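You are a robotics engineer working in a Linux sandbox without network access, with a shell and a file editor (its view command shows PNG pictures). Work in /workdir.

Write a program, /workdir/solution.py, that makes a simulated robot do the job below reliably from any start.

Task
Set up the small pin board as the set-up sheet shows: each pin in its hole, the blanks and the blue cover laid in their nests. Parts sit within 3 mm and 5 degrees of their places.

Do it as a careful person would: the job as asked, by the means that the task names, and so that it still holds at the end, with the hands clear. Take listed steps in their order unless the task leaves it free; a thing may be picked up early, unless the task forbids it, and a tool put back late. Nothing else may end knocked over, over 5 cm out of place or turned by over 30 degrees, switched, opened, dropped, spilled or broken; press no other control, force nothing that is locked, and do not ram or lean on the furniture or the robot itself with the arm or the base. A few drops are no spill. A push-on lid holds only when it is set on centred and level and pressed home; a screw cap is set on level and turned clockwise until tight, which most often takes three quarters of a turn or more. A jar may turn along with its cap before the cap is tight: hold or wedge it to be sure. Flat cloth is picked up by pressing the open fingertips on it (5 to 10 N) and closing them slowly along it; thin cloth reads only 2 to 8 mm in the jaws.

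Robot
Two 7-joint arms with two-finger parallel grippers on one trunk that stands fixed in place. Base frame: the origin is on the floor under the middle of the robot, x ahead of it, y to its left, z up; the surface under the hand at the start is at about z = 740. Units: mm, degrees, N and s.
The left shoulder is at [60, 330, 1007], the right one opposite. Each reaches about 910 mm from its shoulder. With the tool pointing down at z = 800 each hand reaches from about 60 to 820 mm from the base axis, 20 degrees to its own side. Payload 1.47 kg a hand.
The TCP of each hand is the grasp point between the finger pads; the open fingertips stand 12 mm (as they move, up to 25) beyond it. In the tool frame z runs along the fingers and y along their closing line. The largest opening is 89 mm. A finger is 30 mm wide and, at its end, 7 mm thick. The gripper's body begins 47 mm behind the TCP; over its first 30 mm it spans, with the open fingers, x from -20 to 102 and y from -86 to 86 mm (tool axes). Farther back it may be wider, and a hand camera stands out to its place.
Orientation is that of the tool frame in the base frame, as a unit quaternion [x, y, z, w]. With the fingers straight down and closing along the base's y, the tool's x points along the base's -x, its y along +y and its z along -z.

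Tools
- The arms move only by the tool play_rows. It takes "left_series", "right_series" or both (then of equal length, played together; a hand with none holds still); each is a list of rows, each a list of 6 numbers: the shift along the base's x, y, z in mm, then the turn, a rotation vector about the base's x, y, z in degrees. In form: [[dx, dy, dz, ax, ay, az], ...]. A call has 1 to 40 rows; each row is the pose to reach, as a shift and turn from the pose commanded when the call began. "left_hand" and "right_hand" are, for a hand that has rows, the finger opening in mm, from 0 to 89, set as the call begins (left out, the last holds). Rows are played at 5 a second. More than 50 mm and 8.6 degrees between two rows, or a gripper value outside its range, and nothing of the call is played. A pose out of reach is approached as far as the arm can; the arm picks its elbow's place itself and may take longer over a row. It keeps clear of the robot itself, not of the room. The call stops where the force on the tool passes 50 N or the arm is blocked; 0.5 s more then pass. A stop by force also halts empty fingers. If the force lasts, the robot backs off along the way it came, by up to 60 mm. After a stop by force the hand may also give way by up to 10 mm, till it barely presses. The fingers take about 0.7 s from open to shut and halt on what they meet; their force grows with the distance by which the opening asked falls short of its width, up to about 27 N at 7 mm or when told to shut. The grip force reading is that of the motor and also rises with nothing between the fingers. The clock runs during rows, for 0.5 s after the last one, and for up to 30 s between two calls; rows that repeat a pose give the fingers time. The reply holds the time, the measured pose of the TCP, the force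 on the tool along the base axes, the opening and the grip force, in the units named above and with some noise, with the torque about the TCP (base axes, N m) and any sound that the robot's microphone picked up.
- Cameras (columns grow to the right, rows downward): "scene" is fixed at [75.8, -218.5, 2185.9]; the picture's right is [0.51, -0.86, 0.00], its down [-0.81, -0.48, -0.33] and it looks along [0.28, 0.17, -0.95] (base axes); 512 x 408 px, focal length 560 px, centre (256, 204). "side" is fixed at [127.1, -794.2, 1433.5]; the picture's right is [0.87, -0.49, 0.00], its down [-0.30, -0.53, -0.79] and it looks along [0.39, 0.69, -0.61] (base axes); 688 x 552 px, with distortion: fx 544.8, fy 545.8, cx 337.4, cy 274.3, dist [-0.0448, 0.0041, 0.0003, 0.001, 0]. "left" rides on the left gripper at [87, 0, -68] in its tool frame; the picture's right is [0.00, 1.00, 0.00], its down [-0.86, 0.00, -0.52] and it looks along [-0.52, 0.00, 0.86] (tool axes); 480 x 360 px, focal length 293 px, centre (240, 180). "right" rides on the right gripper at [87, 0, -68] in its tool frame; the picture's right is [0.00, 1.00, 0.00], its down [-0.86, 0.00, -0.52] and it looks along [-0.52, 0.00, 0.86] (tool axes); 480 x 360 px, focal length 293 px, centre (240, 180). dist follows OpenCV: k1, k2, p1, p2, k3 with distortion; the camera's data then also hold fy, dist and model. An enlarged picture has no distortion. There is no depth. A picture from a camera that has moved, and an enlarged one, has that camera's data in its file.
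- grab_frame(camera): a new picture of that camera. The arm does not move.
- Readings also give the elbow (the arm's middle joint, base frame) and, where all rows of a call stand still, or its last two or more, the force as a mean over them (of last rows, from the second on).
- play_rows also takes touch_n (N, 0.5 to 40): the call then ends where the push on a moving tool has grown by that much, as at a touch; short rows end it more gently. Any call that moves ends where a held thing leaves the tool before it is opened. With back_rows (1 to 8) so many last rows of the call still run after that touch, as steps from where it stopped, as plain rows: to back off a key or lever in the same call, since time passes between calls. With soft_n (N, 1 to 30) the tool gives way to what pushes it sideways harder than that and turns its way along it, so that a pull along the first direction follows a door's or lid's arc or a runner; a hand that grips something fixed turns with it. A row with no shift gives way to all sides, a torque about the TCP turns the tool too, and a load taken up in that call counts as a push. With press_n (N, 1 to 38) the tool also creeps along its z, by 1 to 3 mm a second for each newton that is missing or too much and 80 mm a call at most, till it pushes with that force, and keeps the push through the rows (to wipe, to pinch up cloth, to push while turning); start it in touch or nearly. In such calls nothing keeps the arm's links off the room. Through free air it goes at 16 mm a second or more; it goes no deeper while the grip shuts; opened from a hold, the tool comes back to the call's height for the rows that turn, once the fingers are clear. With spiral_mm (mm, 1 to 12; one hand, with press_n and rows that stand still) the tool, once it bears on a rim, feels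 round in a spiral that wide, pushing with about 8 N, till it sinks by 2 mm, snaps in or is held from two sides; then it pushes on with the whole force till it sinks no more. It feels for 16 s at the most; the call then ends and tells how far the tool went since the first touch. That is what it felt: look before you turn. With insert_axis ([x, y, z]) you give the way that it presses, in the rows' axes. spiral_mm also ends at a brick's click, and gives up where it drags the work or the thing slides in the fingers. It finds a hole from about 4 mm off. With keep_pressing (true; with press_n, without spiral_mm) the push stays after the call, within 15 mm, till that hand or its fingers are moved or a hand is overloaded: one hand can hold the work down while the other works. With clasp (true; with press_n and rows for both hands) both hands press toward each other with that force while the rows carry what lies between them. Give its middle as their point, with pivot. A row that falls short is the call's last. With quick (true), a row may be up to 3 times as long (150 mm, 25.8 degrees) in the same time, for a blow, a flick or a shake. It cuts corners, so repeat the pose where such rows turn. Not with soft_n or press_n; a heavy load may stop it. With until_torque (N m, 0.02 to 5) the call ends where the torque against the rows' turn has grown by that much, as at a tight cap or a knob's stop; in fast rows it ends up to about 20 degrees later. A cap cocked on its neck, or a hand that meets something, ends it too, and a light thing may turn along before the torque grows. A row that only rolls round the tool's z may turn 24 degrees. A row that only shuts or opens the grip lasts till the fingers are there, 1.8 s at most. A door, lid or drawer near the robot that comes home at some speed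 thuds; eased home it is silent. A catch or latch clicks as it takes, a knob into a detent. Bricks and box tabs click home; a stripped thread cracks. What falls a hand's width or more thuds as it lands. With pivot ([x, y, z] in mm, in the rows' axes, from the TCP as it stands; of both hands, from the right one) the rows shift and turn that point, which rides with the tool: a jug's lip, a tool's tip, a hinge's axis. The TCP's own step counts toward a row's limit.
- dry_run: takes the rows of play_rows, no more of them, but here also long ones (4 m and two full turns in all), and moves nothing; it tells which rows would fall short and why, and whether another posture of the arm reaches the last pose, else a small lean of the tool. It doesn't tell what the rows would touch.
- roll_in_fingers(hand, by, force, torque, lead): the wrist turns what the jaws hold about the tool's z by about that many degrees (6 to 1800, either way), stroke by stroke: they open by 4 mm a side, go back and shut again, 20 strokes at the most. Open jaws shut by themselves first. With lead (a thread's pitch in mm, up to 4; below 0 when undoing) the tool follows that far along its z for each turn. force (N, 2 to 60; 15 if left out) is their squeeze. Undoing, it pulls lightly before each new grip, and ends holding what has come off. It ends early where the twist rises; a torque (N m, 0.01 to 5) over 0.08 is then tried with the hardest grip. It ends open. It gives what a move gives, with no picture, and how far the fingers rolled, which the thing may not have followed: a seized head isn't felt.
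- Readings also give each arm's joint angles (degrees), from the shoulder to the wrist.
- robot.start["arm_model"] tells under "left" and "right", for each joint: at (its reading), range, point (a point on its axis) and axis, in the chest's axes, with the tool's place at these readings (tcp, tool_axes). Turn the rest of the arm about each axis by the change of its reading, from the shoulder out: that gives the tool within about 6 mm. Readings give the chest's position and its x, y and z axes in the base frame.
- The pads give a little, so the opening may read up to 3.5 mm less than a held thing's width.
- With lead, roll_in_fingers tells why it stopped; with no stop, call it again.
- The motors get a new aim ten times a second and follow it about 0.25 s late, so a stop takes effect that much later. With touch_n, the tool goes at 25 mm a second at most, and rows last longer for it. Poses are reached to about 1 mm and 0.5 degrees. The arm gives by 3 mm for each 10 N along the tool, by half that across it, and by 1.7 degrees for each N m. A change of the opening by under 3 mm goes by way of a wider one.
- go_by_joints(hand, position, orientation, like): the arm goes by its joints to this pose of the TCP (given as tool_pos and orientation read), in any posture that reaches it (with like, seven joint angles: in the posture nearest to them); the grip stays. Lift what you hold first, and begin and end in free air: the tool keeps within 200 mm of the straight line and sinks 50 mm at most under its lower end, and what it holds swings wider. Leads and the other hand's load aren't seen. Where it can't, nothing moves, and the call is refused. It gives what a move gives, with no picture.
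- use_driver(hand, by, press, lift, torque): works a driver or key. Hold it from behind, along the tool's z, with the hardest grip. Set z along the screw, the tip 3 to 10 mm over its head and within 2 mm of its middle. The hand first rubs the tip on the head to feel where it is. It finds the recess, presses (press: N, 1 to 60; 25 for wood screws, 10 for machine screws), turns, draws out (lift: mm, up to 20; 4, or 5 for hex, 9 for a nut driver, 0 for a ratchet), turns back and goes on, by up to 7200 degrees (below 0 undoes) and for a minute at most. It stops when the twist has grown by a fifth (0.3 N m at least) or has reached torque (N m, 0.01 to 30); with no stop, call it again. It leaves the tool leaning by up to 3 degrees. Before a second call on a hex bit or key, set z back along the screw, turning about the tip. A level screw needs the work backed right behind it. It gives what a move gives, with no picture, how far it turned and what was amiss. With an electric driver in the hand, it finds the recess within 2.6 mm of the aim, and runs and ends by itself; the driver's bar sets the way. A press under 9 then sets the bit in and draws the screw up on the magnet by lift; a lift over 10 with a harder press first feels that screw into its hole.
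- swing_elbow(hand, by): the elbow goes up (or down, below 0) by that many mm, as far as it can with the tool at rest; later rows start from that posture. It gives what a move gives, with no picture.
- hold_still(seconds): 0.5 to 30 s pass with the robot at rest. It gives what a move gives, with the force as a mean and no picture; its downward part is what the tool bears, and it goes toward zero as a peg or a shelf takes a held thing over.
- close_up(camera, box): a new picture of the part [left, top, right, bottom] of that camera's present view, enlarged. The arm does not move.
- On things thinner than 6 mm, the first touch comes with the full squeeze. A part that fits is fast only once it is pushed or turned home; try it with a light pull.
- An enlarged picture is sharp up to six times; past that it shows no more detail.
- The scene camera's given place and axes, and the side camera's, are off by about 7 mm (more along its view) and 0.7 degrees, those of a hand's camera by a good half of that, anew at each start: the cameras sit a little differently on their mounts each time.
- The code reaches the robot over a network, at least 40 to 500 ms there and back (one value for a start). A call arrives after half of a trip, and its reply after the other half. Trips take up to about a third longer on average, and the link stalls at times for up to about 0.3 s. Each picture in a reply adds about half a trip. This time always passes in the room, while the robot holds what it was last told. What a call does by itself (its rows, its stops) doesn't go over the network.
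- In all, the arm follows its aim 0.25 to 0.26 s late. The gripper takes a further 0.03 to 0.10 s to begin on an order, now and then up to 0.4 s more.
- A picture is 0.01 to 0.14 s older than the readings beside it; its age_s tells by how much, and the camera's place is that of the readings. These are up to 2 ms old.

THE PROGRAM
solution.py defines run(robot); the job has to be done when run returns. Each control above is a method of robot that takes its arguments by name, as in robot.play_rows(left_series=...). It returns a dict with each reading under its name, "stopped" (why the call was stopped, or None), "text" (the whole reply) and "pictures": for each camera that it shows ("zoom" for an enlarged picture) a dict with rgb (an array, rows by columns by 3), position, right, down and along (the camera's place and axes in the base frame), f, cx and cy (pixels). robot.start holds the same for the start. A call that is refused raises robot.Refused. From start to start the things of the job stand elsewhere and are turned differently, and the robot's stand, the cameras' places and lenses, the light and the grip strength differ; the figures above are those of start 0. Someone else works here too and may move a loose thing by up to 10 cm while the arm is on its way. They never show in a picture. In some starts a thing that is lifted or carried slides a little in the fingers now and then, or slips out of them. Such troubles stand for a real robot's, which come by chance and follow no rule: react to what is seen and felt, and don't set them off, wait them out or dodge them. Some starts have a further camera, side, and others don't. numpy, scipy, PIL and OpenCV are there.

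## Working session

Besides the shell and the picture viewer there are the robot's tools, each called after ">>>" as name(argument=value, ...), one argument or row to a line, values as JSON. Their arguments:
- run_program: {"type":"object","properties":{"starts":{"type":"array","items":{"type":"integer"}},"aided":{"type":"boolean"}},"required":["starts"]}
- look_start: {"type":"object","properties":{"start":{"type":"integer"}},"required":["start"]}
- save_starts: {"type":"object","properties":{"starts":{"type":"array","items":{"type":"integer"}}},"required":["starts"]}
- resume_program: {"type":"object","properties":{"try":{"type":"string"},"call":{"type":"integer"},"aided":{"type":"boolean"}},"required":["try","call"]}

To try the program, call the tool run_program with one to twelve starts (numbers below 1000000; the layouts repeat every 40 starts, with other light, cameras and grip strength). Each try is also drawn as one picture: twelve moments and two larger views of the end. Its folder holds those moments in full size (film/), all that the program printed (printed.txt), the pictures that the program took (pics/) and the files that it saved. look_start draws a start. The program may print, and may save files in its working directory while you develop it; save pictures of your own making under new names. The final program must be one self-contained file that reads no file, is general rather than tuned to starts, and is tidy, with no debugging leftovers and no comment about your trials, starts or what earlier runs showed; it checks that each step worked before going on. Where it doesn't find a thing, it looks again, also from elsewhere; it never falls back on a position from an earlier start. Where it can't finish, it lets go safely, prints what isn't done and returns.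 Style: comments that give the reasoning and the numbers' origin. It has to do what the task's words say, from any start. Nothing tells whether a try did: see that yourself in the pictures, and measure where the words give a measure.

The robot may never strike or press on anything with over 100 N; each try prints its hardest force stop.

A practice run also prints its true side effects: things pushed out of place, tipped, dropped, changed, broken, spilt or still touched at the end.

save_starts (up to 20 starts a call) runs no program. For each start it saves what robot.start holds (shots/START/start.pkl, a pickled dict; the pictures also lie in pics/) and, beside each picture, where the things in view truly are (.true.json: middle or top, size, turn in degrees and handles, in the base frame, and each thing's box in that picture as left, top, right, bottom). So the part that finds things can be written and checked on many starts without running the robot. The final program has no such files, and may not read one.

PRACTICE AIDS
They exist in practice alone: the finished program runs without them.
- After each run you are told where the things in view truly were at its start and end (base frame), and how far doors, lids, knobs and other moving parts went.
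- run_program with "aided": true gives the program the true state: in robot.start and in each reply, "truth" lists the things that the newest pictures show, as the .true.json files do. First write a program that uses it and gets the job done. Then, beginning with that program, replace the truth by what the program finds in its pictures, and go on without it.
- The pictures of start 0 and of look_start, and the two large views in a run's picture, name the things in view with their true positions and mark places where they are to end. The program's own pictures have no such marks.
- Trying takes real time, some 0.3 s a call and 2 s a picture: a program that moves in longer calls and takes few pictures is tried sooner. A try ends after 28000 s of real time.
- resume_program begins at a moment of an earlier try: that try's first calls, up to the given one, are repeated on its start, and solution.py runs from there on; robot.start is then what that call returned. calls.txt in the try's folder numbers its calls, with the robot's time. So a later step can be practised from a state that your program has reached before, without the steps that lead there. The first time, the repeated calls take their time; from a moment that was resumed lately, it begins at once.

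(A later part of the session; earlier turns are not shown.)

>>> run_program(
  starts=[224,225,226,227,228,229,230,231,232,233,234,235],
)

```text
start 224: the program ran to its end; ended at 1269 s after 557 calls; force stops 0; side effects: none; picture: runs/035_start224/film.png
truly, at the start (base frame, mm): nest pin middle [351.0, -31.0, 771.0], turned -28.0 degrees; nest pin middle [537.0, 260.0, 771.0], turned -86.0 degrees; nest pin middle [657.0, 25.0, 771.0], turned 67.0 degrees; nest pin middle [475.0, 336.0, 771.0], turned -60.0 degrees; nest pin middle [492.0, 250.0, 771.0], turned 3.0 degrees; nest pin middle [436.0, 22.0, 767.0], turned -7.0 degrees; nest pin middle [339.0, -304.0, 771.0], turned 3.0 degrees; nest pin middle [345.0, -194.0, 771.0], turned -70.0 degrees; nest pin middle [320.0, 149.0, 771.0], turned -132.0 degrees; nest pin middle [514.0, 22.0, 748.0], turned 24.0 degrees; nest pin middle [558.0, 42.0, 748.0], turned -91.0 degrees; strip blank middle [340.0, -460.0, 761.0], turned -93.0 degrees; strip blank middle [499.0, -470.0, 761.0], turned -93.0 degrees; notched blank middle [419.0, -465.0, 761.0], turned -93.0 degrees; notched blank middle [579.0, -474.0, 761.0], turned -93.0 degrees; pierced blank middle [646.0, 140.0, 761.0], turned -81.0 degrees
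truly, at the end (base frame, mm): nest pin middle [621.0, -328.0, 778.0], turned -22.0 degrees; nest pin middle [621.0, -137.0, 778.0], turned -101.0 degrees; nest pin middle [493.0, -72.0, 778.0], turned 52.0 degrees; nest pin middle [621.0, -72.0, 778.0], turned -61.0 degrees; nest pin middle [461.0, -39.0, 778.0], turned -34.0 degrees; nest pin middle [589.0, -40.0, 778.0], turned -79.0 degrees; nest pin middle [589.0, -232.0, 778.0], turned 16.0 degrees; nest pin middle [621.0, -264.0, 778.0], turned -64.0 degrees; nest pin middle [493.0, -136.0, 778.0], turned -138.0 degrees; nest pin middle [461.0, -328.0, 778.0], turned -125.0 degrees; nest pin middle [461.0, -232.0, 778.0], turned -55.0 degrees; strip blank middle [588.0, -109.0, 763.0], turned -90.0 degrees; strip blank middle [588.0, -108.0, 761.0], turned -90.0 degrees; notched blank middle [588.0, -292.0, 763.0], turned -90.0 degrees; notched blank middle [588.0, -292.0, 761.0], turned -90.0 degrees; pierced blank middle [462.0, -280.0, 761.0], turned -90.0 degrees
The board is set up.

start 225: the program ran to its end; ended at 897 s after 527 calls; force stops 0; side effects: none; picture: runs/035_start225/film.png
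truly, at the start (base frame, mm): nest pin middle [551.0, 175.0, 771.0], turned -111.0 degrees; nest pin middle [493.0, 312.0, 771.0], turned 80.0 degrees; nest pin middle [637.0, 268.0, 771.0], turned 137.0 degrees; nest pin middle [302.0, -194.0, 771.0], turned 87.0 degrees; nest pin middle [494.0, 399.0, 771.0], turned 126.0 degrees; nest pin middle [293.0, -47.0, 771.0], turned 47.0 degrees; nest pin middle [327.0, 429.0, 771.0], turned -23.0 degrees; nest pin middle [517.0, 464.0, 771.0], turned 109.0 degrees; nest pin middle [508.0, 229.0, 771.0], turned -9.0 degrees; nest pin middle [282.0, 186.0, 771.0], turned 127.0 degrees; nest pin middle [475.0, -50.0, 778.0], turned 179.0 degrees; strip blank middle [367.0, -416.0, 761.0], turned -82.0 degrees; strip blank middle [525.0, -393.0, 761.0], turned -82.0 degrees; notched blank middle [446.0, -404.0, 761.0], turned -82.0 degrees; notched blank middle [604.0, -381.0, 761.0], turned -82.0 degrees; pierced blank middle [580.0, 270.0, 761.0], turned -90.0 degrees
truly, at the end (base frame, mm): nest pin middle [411.0, -178.0, 778.0], turned -147.0 degrees; nest pin middle [443.0, 78.0, 778.0], turned 55.0 degrees; nest pin middle [571.0, 14.0, 778.0], turned 134.0 degrees; nest pin middle [539.0, -82.0, 778.0], turned 79.0 degrees; nest pin middle [571.0, 78.0, 778.0], turned 121.0 degrees; nest pin middle [571.0, -114.0, 778.0], turned 46.0 degrees; nest pin middle [411.0, 111.0, 778.0], turned -34.0 degrees; nest pin middle [539.0, 110.0, 778.0], turned 102.0 degrees; nest pin middle [443.0, 14.0, 778.0], turned -9.0 degrees; nest pin middle [411.0, -82.0, 778.0], turned 134.0 degrees; nest pin middle [571.0, -178.0, 778.0], turned 179.0 degrees; strip blank middle [539.0, 42.0, 763.0], turned -91.0 degrees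; strip blank middle [538.0, 42.0, 761.0], turned 90.0 degrees; notched blank middle [538.0, -142.0, 763.0], turned -89.0 degrees; notched blank middle [539.0, -142.0, 761.0], turned -91.0 degrees; pierced blank middle [412.0, -131.0, 761.0], turned -90.0 degrees
The board is set up.

start 226: the program ran to its end; ended at 1065 s after 639 calls; force stops 0; side effects: none; picture: runs/035_start226/film.png
truly, at the start (base frame, mm): nest pin middle [425.0, -40.0, 778.0], turned -118.0 degrees; nest pin middle [403.0, 24.0, 748.0], turned 4.0 degrees; nest pin middle [275.0, -184.0, 771.0], turned 0.0 degrees; nest pin middle [249.0, -99.0, 771.0], turned -129.0 degrees; nest pin middle [260.0, -40.0, 771.0], turned -18.0 degrees; nest pin middle [308.0, 260.0, 771.0], turned -48.0 degrees; nest pin middle [591.0, 166.0, 771.0], turned -56.0 degrees; nest pin middle [603.0, -61.0, 771.0], turned 1.0 degrees; nest pin middle [596.0, -8.0, 771.0], turned -145.0 degrees; nest pin middle [498.0, 261.0, 771.0], turned 175.0 degrees; nest pin middle [562.0, 238.0, 771.0], turned 83.0 degrees; strip blank middle [293.0, -513.0, 761.0], turned -103.0 degrees; strip blank middle [449.0, -548.0, 761.0], turned -103.0 degrees; notched blank middle [371.0, -531.0, 761.0], turned -103.0 degrees; notched blank middle [527.0, -566.0, 761.0], turned -103.0 degrees; pierced blank middle [526.0, 96.0, 761.0], turned -88.0 degrees
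truly, at the end (base frame, mm): nest pin middle [361.0, -232.0, 778.0], turned -118.0 degrees; nest pin middle [361.0, -328.0, 778.0], turned 155.0 degrees; nest pin middle [489.0, -232.0, 778.0], turned 6.0 degrees; nest pin middle [521.0, -264.0, 778.0], turned -119.0 degrees; nest pin middle [521.0, -328.0, 778.0], turned -13.0 degrees; nest pin middle [361.0, -39.0, 778.0], turned -57.0 degrees; nest pin middle [521.0, -136.0, 778.0], turned -48.0 degrees; nest pin middle [393.0, -72.0, 778.0], turned 46.0 degrees; nest pin middle [393.0, -136.0, 778.0], turned -153.0 degrees; nest pin middle [521.0, -72.0, 778.0], turned -179.0 degrees; nest pin middle [489.0, -40.0, 778.0], turned 89.0 degrees; strip blank middle [488.0, -108.0, 763.0], turned -90.0 degrees; strip blank middle [488.0, -109.0, 761.0], turned 89.0 degrees; notched blank middle [489.0, -292.0, 761.0], turned -90.0 degrees; notched blank middle [488.0, -292.0, 763.0], turned -90.0 degrees; pierced blank middle [361.0, -280.0, 761.0], turned -90.0 degrees
Looking again: the pin slipped out of the fingers
Looking again: the pin slipped out of the fingers
The board is set up.

start 227: the program ran to its end; ended at 863 s after 507 calls; force stops 0; side effects: none; picture: runs/035_start227/film.png
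truly, at the start (base frame, mm): nest pin middle [476.0, 437.0, 771.0], turned 1.0 degrees; nest pin middle [744.0, 223.0, 771.0], turned 125.0 degrees; nest pin middle [588.0, 110.0, 771.0], turned -174.0 degrees; nest pin middle [763.0, 10.0, 771.0], turned 94.0 degrees; nest pin middle [361.0, 253.0, 771.0], turned 64.0 degrees; nest pin middle [715.0, 319.0, 771.0], turned 69.0 degrees; nest pin middle [411.0, 17.0, 771.0], turned -150.0 degrees; nest pin middle [753.0, 88.0, 771.0], turned -155.0 degrees; nest pin middle [599.0, 381.0, 771.0], turned -164.0 degrees; nest pin middle [418.0, 88.0, 771.0], turned 168.0 degrees; nest pin middle [455.0, 388.0, 771.0], turned -170.0 degrees; strip blank middle [480.0, -449.0, 761.0], turned -84.0 degrees; strip blank middle [639.0, -431.0, 761.0], turned -84.0 degrees; notched blank middle [560.0, -440.0, 761.0], turned -84.0 degrees; notched blank middle [719.0, -423.0, 761.0], turned -84.0 degrees; pierced blank middle [680.0, 220.0, 761.0], turned -90.0 degrees
truly, at the end (base frame, mm): nest pin middle [511.0, 61.0, 778.0], turned -11.0 degrees; nest pin middle [671.0, -36.0, 778.0], turned 126.0 degrees; nest pin middle [511.0, -132.0, 778.0], turned 179.0 degrees; nest pin middle [511.0, -228.0, 778.0], turned 89.0 degrees; nest pin middle [671.0, -228.0, 778.0], turned 58.0 degrees; nest pin middle [639.0, 60.0, 778.0], turned 68.0 degrees; nest pin middle [639.0, -132.0, 778.0], turned -146.0 degrees; nest pin middle [543.0, -36.0, 778.0], turned -156.0 degrees; nest pin middle [671.0, 28.0, 778.0], turned -170.0 degrees; nest pin middle [671.0, -164.0, 778.0], turned 173.0 degrees; nest pin middle [543.0, 28.0, 778.0], turned 153.0 degrees; strip blank middle [639.0, -9.0, 763.0], turned -90.0 degrees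; strip blank middle [639.0, -9.0, 761.0], turned 90.0 degrees; notched blank middle [639.0, -192.0, 763.0], turned -90.0 degrees; notched blank middle [639.0, -193.0, 761.0], turned -90.0 degrees; pierced blank middle [511.0, -180.0, 761.0], turned -90.0 degrees
The board is set up.

start 228: the program ran to its end; ended at 943 s after 479 calls; force stops 0; side effects: none; picture: runs/035_start228/film.png
truly, at the start (base frame, mm): nest pin middle [253.0, 296.0, 771.0], turned -113.0 degrees; nest pin middle [327.0, 306.0, 771.0], turned 163.0 degrees; nest pin middle [451.0, 83.0, 771.0], turned -165.0 degrees; nest pin middle [273.0, 47.0, 771.0], turned 15.0 degrees; nest pin middle [457.0, 164.0, 771.0], turned 57.0 degrees; nest pin middle [593.0, 158.0, 771.0], turned -118.0 degrees; nest pin middle [266.0, -64.0, 771.0], turned 119.0 degrees; nest pin middle [282.0, -128.0, 771.0], turned 150.0 degrees; nest pin middle [406.0, 132.0, 771.0], turned 70.0 degrees; nest pin middle [580.0, 70.0, 771.0], turned -63.0 degrees; nest pin middle [591.0, 2.0, 771.0], turned -30.0 degrees; strip blank middle [252.0, -463.0, 761.0], turned -99.0 degrees; strip blank middle [410.0, -487.0, 761.0], turned -99.0 degrees; notched blank middle [331.0, -475.0, 761.0], turned -99.0 degrees; notched blank middle [489.0, -499.0, 761.0], turned -99.0 degrees; pierced blank middle [530.0, 170.0, 761.0], turned -90.0 degrees
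truly, at the end (base frame, mm): nest pin middle [361.0, 11.0, 778.0], turned -123.0 degrees; nest pin middle [521.0, -22.0, 778.0], turned 164.0 degrees; nest pin middle [361.0, -182.0, 778.0], turned -171.0 degrees; nest pin middle [521.0, -278.0, 778.0], turned 15.0 degrees; nest pin middle [393.0, -22.0, 778.0], turned 35.0 degrees; nest pin middle [489.0, 10.0, 778.0], turned -112.0 degrees; nest pin middle [521.0, -214.0, 778.0], turned 113.0 degrees; nest pin middle [489.0, -182.0, 778.0], turned 144.0 degrees; nest pin middle [361.0, -278.0, 778.0], turned 70.0 degrees; nest pin middle [521.0, -86.0, 778.0], turned -62.0 degrees; nest pin middle [393.0, -86.0, 778.0], turned -31.0 degrees; strip blank middle [489.0, -59.0, 763.0], turned -90.0 degrees; strip blank middle [489.0, -59.0, 761.0], turned -89.0 degrees; notched blank middle [489.0, -242.0, 763.0], turned -90.0 degrees; notched blank middle [489.0, -242.0, 761.0], turned -90.0 degrees; pierced blank middle [362.0, -230.0, 761.0], turned -90.0 degrees
The board is set up.

start 229: the program ran to its end; ended at 953 s after 502 calls; force stops 0; side effects: none; picture: runs/035_start229/film.png
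truly, at the start (base frame, mm): nest pin middle [476.0, 451.0, 771.0], turned 146.0 degrees; nest pin middle [311.0, 121.0, 771.0], turned -171.0 degrees; nest pin middle [489.0, 241.0, 771.0], turned -121.0 degrees; nest pin middle [418.0, 516.0, 771.0], turned -143.0 degrees; nest pin middle [480.0, 491.0, 771.0], turned -13.0 degrees; nest pin middle [349.0, 469.0, 771.0], turned 90.0 degrees; nest pin middle [637.0, 104.0, 771.0], turned 141.0 degrees; nest pin middle [595.0, 225.0, 771.0], turned 3.0 degrees; nest pin middle [284.0, 410.0, 771.0], turned -111.0 degrees; nest pin middle [277.0, 356.0, 771.0], turned -178.0 degrees; nest pin middle [297.0, 167.0, 771.0], turned -62.0 degrees; strip blank middle [346.0, -255.0, 761.0], turned -99.0 degrees; strip blank middle [504.0, -282.0, 761.0], turned -99.0 degrees; notched blank middle [425.0, -268.0, 761.0], turned -99.0 degrees; notched blank middle [583.0, -295.0, 761.0], turned -99.0 degrees; pierced blank middle [575.0, 318.0, 761.0], turned -96.0 degrees
truly, at the end (base frame, mm): nest pin middle [571.0, 64.0, 778.0], turned 126.0 degrees; nest pin middle [539.0, -32.0, 778.0], turned -176.0 degrees; nest pin middle [571.0, -128.0, 778.0], turned -126.0 degrees; nest pin middle [539.0, 160.0, 778.0], turned -149.0 degrees; nest pin middle [571.0, 128.0, 778.0], turned -27.0 degrees; nest pin middle [411.0, 161.0, 778.0], turned 101.0 degrees; nest pin middle [411.0, -128.0, 778.0], turned 112.0 degrees; nest pin middle [443.0, 64.0, 778.0], turned 9.0 degrees; nest pin middle [443.0, 128.0, 778.0], turned -105.0 degrees; nest pin middle [411.0, -32.0, 778.0], turned -179.0 degrees; nest pin middle [571.0, -64.0, 778.0], turned -68.0 degrees; strip blank middle [539.0, 92.0, 763.0], turned -89.0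 degrees; strip blank middle [539.0, 91.0, 761.0], turned -89.0 degrees; notched blank middle [539.0, -93.0, 763.0], turned -90.0 degrees; notched blank middle [539.0, -92.0, 761.0], turned -90.0 degrees; pierced blank middle [411.0, -80.0, 761.0], turned -89.0 degrees
The board is set up.

start 230: the program ran to its end; ended at 985 s after 494 calls; force stops 0; side effects: none; picture: runs/035_start230/film.png
truly, at the start (base frame, mm): nest pin middle [342.0, 265.0, 771.0], turned -144.0 degrees; nest pin middle [422.0, 247.0, 748.0], turned -2.0 degrees; nest pin middle [541.0, 43.0, 771.0], turned -159.0 degrees; nest pin middle [558.0, 244.0, 771.0], turned -36.0 degrees; nest pin middle [680.0, 15.0, 771.0], turned 29.0 degrees; nest pin middle [328.0, 184.0, 771.0], turned 28.0 degrees; nest pin middle [322.0, 72.0, 771.0], turned -30.0 degrees; nest pin middle [310.0, 134.0, 771.0], turned 167.0 degrees; nest pin middle [621.0, 68.0, 771.0], turned 176.0 degrees; nest pin middle [348.0, -37.0, 771.0], turned 14.0 degrees; nest pin middle [337.0, -239.0, 771.0], turned 131.0 degrees; strip blank middle [421.0, -487.0, 761.0], turned -114.0 degrees; strip blank middle [567.0, -552.0, 761.0], turned -114.0 degrees; notched blank middle [494.0, -520.0, 761.0], turned -114.0 degrees; notched blank middle [641.0, -584.0, 761.0], turned -114.0 degrees; pierced blank middle [622.0, 170.0, 761.0], turned -97.0 degrees
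truly, at the end (base frame, mm): nest pin middle [493.0, -72.0, 778.0], turned -158.0 degrees; nest pin middle [589.0, -40.0, 778.0], turned -78.0 degrees; nest pin middle [493.0, -136.0, 778.0], turned -159.0 degrees; nest pin middle [621.0, -72.0, 778.0], turned -42.0 degrees; nest pin middle [621.0, -136.0, 778.0], turned 30.0 degrees; nest pin middle [461.0, -328.0, 778.0], turned 34.0 degrees; nest pin middle [621.0, -328.0, 778.0], turned -25.0 degrees; nest pin middle [461.0, -232.0, 778.0], turned 167.0 degrees; nest pin middle [461.0, -39.0, 778.0], turned 155.0 degrees; nest pin middle [621.0, -264.0, 778.0], turned 20.0 degrees; nest pin middle [589.0, -232.0, 778.0], turned 137.0 degrees; strip blank middle [589.0, -108.0, 761.0], turned -90.0 degrees; strip blank middle [588.0, -109.0, 763.0], turned -90.0 degrees; notched blank middle [589.0, -292.0, 761.0], turned -90.0 degrees; notched blank middle [589.0, -292.0, 763.0], turned -91.0 degrees; pierced blank middle [462.0, -281.0, 761.0], turned -90.0 degrees
The board is set up.

start 231: the program ran to its end; ended at 1016 s after 545 calls; force stops 0; side effects: none; picture: runs/035_start231/film.png
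truly, at the start (base frame, mm): nest pin middle [551.0, 458.0, 771.0], turned 1.0 degrees; nest pin middle [517.0, 152.0, 771.0], turned 48.0 degrees; nest pin middle [588.0, 441.0, 771.0], turned -151.0 degrees; nest pin middle [322.0, 410.0, 771.0], turned 31.0 degrees; nest pin middle [566.0, 221.0, 771.0], turned -70.0 degrees; nest pin middle [493.0, 439.0, 771.0], turned 130.0 degrees; nest pin middle [385.0, 80.0, 771.0], turned -147.0 degrees; nest pin middle [315.0, -150.0, 771.0], turned -1.0 degrees; nest pin middle [532.0, 318.0, 771.0], turned -36.0 degrees; nest pin middle [337.0, 90.0, 771.0], turned 106.0 degrees; nest pin middle [398.0, 463.0, 771.0], turned 109.0 degrees; strip blank middle [389.0, -383.0, 761.0], turned -85.0 degrees; strip blank middle [548.0, -368.0, 761.0], turned -85.0 degrees; notched blank middle [468.0, -375.0, 761.0], turned -85.0 degrees; notched blank middle [628.0, -361.0, 761.0], turned -85.0 degrees; pierced blank middle [675.0, 289.0, 761.0], turned -75.0 degrees
truly, at the end (base frame, mm): nest pin middle [621.0, 78.0, 778.0], turned 8.0 degrees; nest pin middle [461.0, -82.0, 778.0], turned 48.0 degrees; nest pin middle [589.0, 110.0, 778.0], turned -150.0 degrees; nest pin middle [493.0, 14.0, 778.0], turned 37.0 degrees; nest pin middle [461.0, -178.0, 778.0], turned -71.0 degrees; nest pin middle [621.0, 14.0, 778.0], turned 129.0 degrees; nest pin middle [621.0, -178.0, 778.0], turned -151.0 degrees; nest pin middle [589.0, -82.0, 778.0], turned 5.0 degrees; nest pin middle [493.0, 78.0, 778.0], turned -66.0 degrees; nest pin middle [621.0, -114.0, 778.0], turned 100.0 degrees; nest pin middle [461.0, 111.0, 778.0], turned 89.0 degrees; strip blank middle [589.0, 42.0, 763.0], turned -90.0 degrees; strip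 blank middle [589.0, 42.0, 761.0], turned 90.0 degrees; notched blank middle [589.0, -142.0, 763.0], turned -90.0 degrees; notched blank middle [589.0, -142.0, 761.0], turned -90.0 degrees; pierced blank middle [461.0, -129.0, 761.0], turned -90.0 degrees
The board is set up.

start 232: the program ran to its end; ended at 1020 s after 585 calls; force stops 0; side effects: none; picture: runs/035_start232/film.png
truly, at the start (base frame, mm): nest pin middle [343.0, 393.0, 771.0], turned -78.0 degrees; nest pin middle [236.0, 102.0, 771.0], turned -7.0 degrees; nest pin middle [270.0, 36.0, 771.0], turned 172.0 degrees; nest pin middle [229.0, -29.0, 771.0], turned 9.0 degrees; nest pin middle [245.0, 363.0, 771.0], turned -64.0 degrees; nest pin middle [430.0, 437.0, 771.0], turned 3.0 degrees; nest pin middle [238.0, -82.0, 771.0], turned 177.0 degrees; nest pin middle [321.0, 350.0, 771.0], turned -117.0 degrees; nest pin middle [587.0, 0.0, 771.0], turned -110.0 degrees; nest pin middle [594.0, 93.0, 771.0], turned -141.0 degrees; nest pin middle [428.0, 159.0, 771.0], turned -43.0 degrees; strip blank middle [268.0, -415.0, 761.0], turned -97.0 degrees; strip blank middle [426.0, -435.0, 761.0], turned -97.0 degrees; notched blank middle [347.0, -425.0, 761.0], turned -97.0 degrees; notched blank middle [506.0, -444.0, 761.0], turned -97.0 degrees; pierced blank middle [573.0, 206.0, 761.0], turned -100.0 degrees
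truly, at the end (base frame, mm): nest pin middle [521.0, 28.0, 778.0], turned -72.0 degrees; nest pin middle [361.0, -132.0, 778.0], turned -17.0 degrees; nest pin middle [521.0, -228.0, 778.0], turned 167.0 degrees; nest pin middle [521.0, -164.0, 778.0], turned 9.0 degrees; nest pin middle [361.0, 61.0, 778.0], turned -57.0 degrees; nest pin middle [489.0, 60.0, 778.0], turned 3.0 degrees; nest pin middle [489.0, -132.0, 778.0], turned 177.0 degrees; nest pin middle [521.0, -36.0, 778.0], turned -121.0 degrees; nest pin middle [393.0, -36.0, 778.0], turned -110.0 degrees; nest pin middle [393.0, 28.0, 778.0], turned 169.0 degrees; nest pin middle [361.0, -228.0, 778.0], turned -53.0 degrees; strip blank middle [488.0, -8.0, 763.0], turned -90.0 degrees; strip blank middle [488.0, -8.0, 761.0], turned -90.0 degrees; notched blank middle [489.0, -193.0, 763.0], turned -89.0 degrees; notched blank middle [488.0, -193.0, 761.0], turned -90.0 degrees; pierced blank middle [361.0, -181.0, 761.0], turned -90.0 degrees
Looking again: the pin slipped out of the fingers
Looking again: the pin slipped out of the fingers
The board is set up.

start 233: the program ran to its end; ended at 886 s after 493 calls; force stops 0; side effects: none; picture: runs/035_start233/film.png
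truly, at the start (base frame, mm): nest pin middle [470.0, 282.0, 771.0], turned -88.0 degrees; nest pin middle [369.0, -124.0, 771.0], turned -180.0 degrees; nest pin middle [362.0, -205.0, 771.0], turned 170.0 degrees; nest pin middle [694.0, 146.0, 771.0], turned 80.0 degrees; nest pin middle [679.0, -7.0, 771.0], turned 163.0 degrees; nest pin middle [535.0, 207.0, 771.0], turned 118.0 degrees; nest pin middle [328.0, 149.0, 771.0], turned -73.0 degrees; nest pin middle [676.0, -148.0, 771.0], turned -68.0 degrees; nest pin middle [581.0, 262.0, 771.0], turned 43.0 degrees; nest pin middle [329.0, -68.0, 771.0], turned -32.0 degrees; nest pin middle [355.0, -6.0, 771.0], turned 99.0 degrees; strip blank middle [345.0, -485.0, 761.0], turned -92.0 degrees; strip blank middle [505.0, -490.0, 761.0], turned -92.0 degrees; notched blank middle [425.0, -488.0, 761.0], turned -92.0 degrees; notched blank middle [585.0, -493.0, 761.0], turned -92.0 degrees; pierced blank middle [630.0, 120.0, 761.0], turned -90.0 degrees
truly, at the end (base frame, mm): nest pin middle [621.0, -136.0, 778.0], turned -79.0 degrees; nest pin middle [621.0, -264.0, 778.0], turned -180.0 degrees; nest pin middle [589.0, -232.0, 778.0], turned 164.0 degrees; nest pin middle [589.0, -40.0, 778.0], turned 86.0 degrees; nest pin middle [493.0, -72.0, 778.0], turned 156.0 degrees; nest pin middle [461.0, -40.0, 778.0], turned 88.0 degrees; nest pin middle [461.0, -328.0, 778.0], turned -74.0 degrees; nest pin middle [493.0, -136.0, 778.0], turned -74.0 degrees; nest pin middle [621.0, -72.0, 778.0], turned 49.0 degrees; nest pin middle [621.0, -328.0, 778.0], turned -37.0 degrees; nest pin middle [461.0, -232.0, 778.0], turned 93.0 degrees; strip blank middle [589.0, -108.0, 763.0], turned -91.0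 degrees; strip blank middle [589.0, -108.0, 761.0], turned 90.0 degrees; notched blank middle [589.0, -293.0, 763.0], turned -90.0 degrees; notched blank middle [589.0, -292.0, 761.0], turned -90.0 degrees; pierced blank middle [462.0, -281.0, 761.0], turned -90.0 degrees
The board is set up.

start 234: the program ran to its end; ended at 899 s after 531 calls; force stops 0; side effects: none; picture: runs/035_start234/film.png
truly, at the start (base frame, mm): nest pin middle [322.0, 472.0, 771.0], turned -66.0 degrees; nest pin middle [293.0, 13.0, 771.0], turned 21.0 degrees; nest pin middle [369.0, 481.0, 771.0], turned -1.0 degrees; nest pin middle [561.0, 239.0, 771.0], turned -178.0 degrees; nest pin middle [319.0, 191.0, 771.0], turned -118.0 degrees; nest pin middle [314.0, 79.0, 771.0], turned 66.0 degrees; nest pin middle [421.0, 489.0, 771.0], turned -66.0 degrees; nest pin middle [621.0, 149.0, 771.0], turned -53.0 degrees; nest pin middle [571.0, 423.0, 771.0], turned 57.0 degrees; nest pin middle [262.0, 364.0, 771.0], turned -6.0 degrees; nest pin middle [362.0, 200.0, 771.0], turned -167.0 degrees; strip blank middle [363.0, -287.0, 761.0], turned -112.0 degrees; strip blank middle [511.0, -347.0, 761.0], turned -112.0 degrees; notched blank middle [437.0, -317.0, 761.0], turned -112.0 degrees; notched blank middle [585.0, -377.0, 761.0], turned -112.0 degrees; pierced blank middle [626.0, 294.0, 761.0], turned -92.0 degrees
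truly, at the end (base frame, mm): nest pin middle [411.0, 161.0, 778.0], turned -61.0 degrees; nest pin middle [539.0, -32.0, 778.0], turned 28.0 degrees; nest pin middle [571.0, 64.0, 778.0], turned 6.0 degrees; nest pin middle [443.0, 128.0, 778.0], turned 130.0 degrees; nest pin middle [571.0, -128.0, 778.0], turned -123.0 degrees; nest pin middle [571.0, -64.0, 778.0], turned 72.0 degrees; nest pin middle [571.0, 128.0, 778.0], turned -72.0 degrees; nest pin middle [443.0, 64.0, 778.0], turned -54.0 degrees; nest pin middle [539.0, 160.0, 778.0], turned 59.0 degrees; nest pin middle [411.0, -128.0, 778.0], turned -12.0 degrees; nest pin middle [411.0, -32.0, 778.0], turned -167.0 degrees; strip blank middle [539.0, 92.0, 761.0], turned -90.0 degrees; strip blank middle [539.0, 91.0, 763.0], turned -90.0 degrees; notched blank middle [539.0, -92.0, 761.0], turned -90.0 degrees; notched blank middle [539.0, -92.0, 763.0], turned -90.0 degrees; pierced blank middle [412.0, -81.0, 761.0], turned -90.0 degrees
Looking again: the blue cover slipped out of the fingers
The board is set up.

start 235: the program ran to its end; ended at 836 s after 492 calls; force stops 0; side effects: none; picture: runs/035_start235/film.png
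truly, at the start (base frame, mm): nest pin middle [584.0, 140.0, 771.0], turned -140.0 degrees; nest pin middle [388.0, 48.0, 771.0], turned -20.0 degrees; nest pin middle [590.0, 189.0, 771.0], turned 55.0 degrees; nest pin middle [415.0, 94.0, 771.0], turned -79.0 degrees; nest pin middle [729.0, 217.0, 771.0], turned 90.0 degrees; nest pin middle [371.0, 233.0, 771.0], turned -55.0 degrees; nest pin middle [744.0, 67.0, 771.0], turned -32.0 degrees; nest pin middle [419.0, 354.0, 771.0], turned -66.0 degrees; nest pin middle [752.0, 161.0, 771.0], turned -41.0 degrees; nest pin middle [505.0, 372.0, 771.0], turned -151.0 degrees; nest pin middle [682.0, 345.0, 771.0], turned 21.0 degrees; strip blank middle [421.0, -363.0, 761.0], turned -116.0 degrees; strip blank middle [565.0, -433.0, 761.0], turned -116.0 degrees; notched blank middle [493.0, -398.0, 761.0], turned -116.0 degrees; notched blank middle [637.0, -468.0, 761.0], turned -116.0 degrees; pierced blank middle [670.0, 225.0, 761.0], turned -89.0 degrees
truly, at the end (base frame, mm): nest pin middle [511.0, -132.0, 778.0], turned -133.0 degrees; nest pin middle [639.0, -132.0, 778.0], turned -11.0 degrees; nest pin middle [511.0, -228.0, 778.0], turned 55.0 degrees; nest pin middle [671.0, -164.0, 778.0], turned -79.0 degrees; nest pin middle [671.0, 28.0, 778.0], turned 89.0 degrees; nest pin middle [671.0, -228.0, 778.0], turned -61.0 degrees; nest pin middle [543.0, 28.0, 778.0], turned -38.0 degrees; nest pin middle [543.0, -36.0, 778.0], turned -72.0 degrees; nest pin middle [671.0, -36.0, 778.0], turned -48.0 degrees; nest pin middle [511.0, 61.0, 778.0], turned -169.0 degrees; nest pin middle [639.0, 60.0, 778.0], turned 21.0 degrees; strip blank middle [639.0, -9.0, 761.0], turned -90.0 degrees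; strip blank middle [639.0, -8.0, 763.0], turned -90.0 degrees; notched blank middle [639.0, -192.0, 761.0], turned -90.0 degrees; notched blank middle [639.0, -192.0, 763.0], turned -90.0 degrees; pierced blank middle [512.0, -180.0, 761.0], turned -90.0 degrees
The board is set up.
```

```bash
cd /workdir; cp solution.py tmp/solution_035.py; python3 tmp/cov2.py 035
```

```text
224 [ 525. -200.] [-0.   0.6  0. ] -0.1 0.71
225 [475. -50.] [-0.1  0.5  0. ] 0.2 0.74
226 [ 425. -200.] [0.4 0.7 0. ] 0.3 0.75
227 [ 575. -100.] [-0.5  0.6  0. ] 0.0 0.72
228 [ 425. -150.] [0.1 0.6 0. ] 0.2 0.73
229 [475.  -0.] [0.3 0.5 0. ] 0.1 0.69
230 [ 525. -200.] [-0.3  0.5  0. ] 0.1 0.7
231 [525. -50.] [0.1 0.2 0. ] 0.3 0.68
232 [ 425. -100.] [0.2 0.6 0. ] 0.1 0.72
233 [ 525. -200.] [-0.4  0.3  0. ] -0.1 0.73
234 [475.   0.] [0.1 0.4 0. ] 0.4 0.71
235 [ 575. -100.] [0.2 0.6 0. ] -0.2 0.75
```

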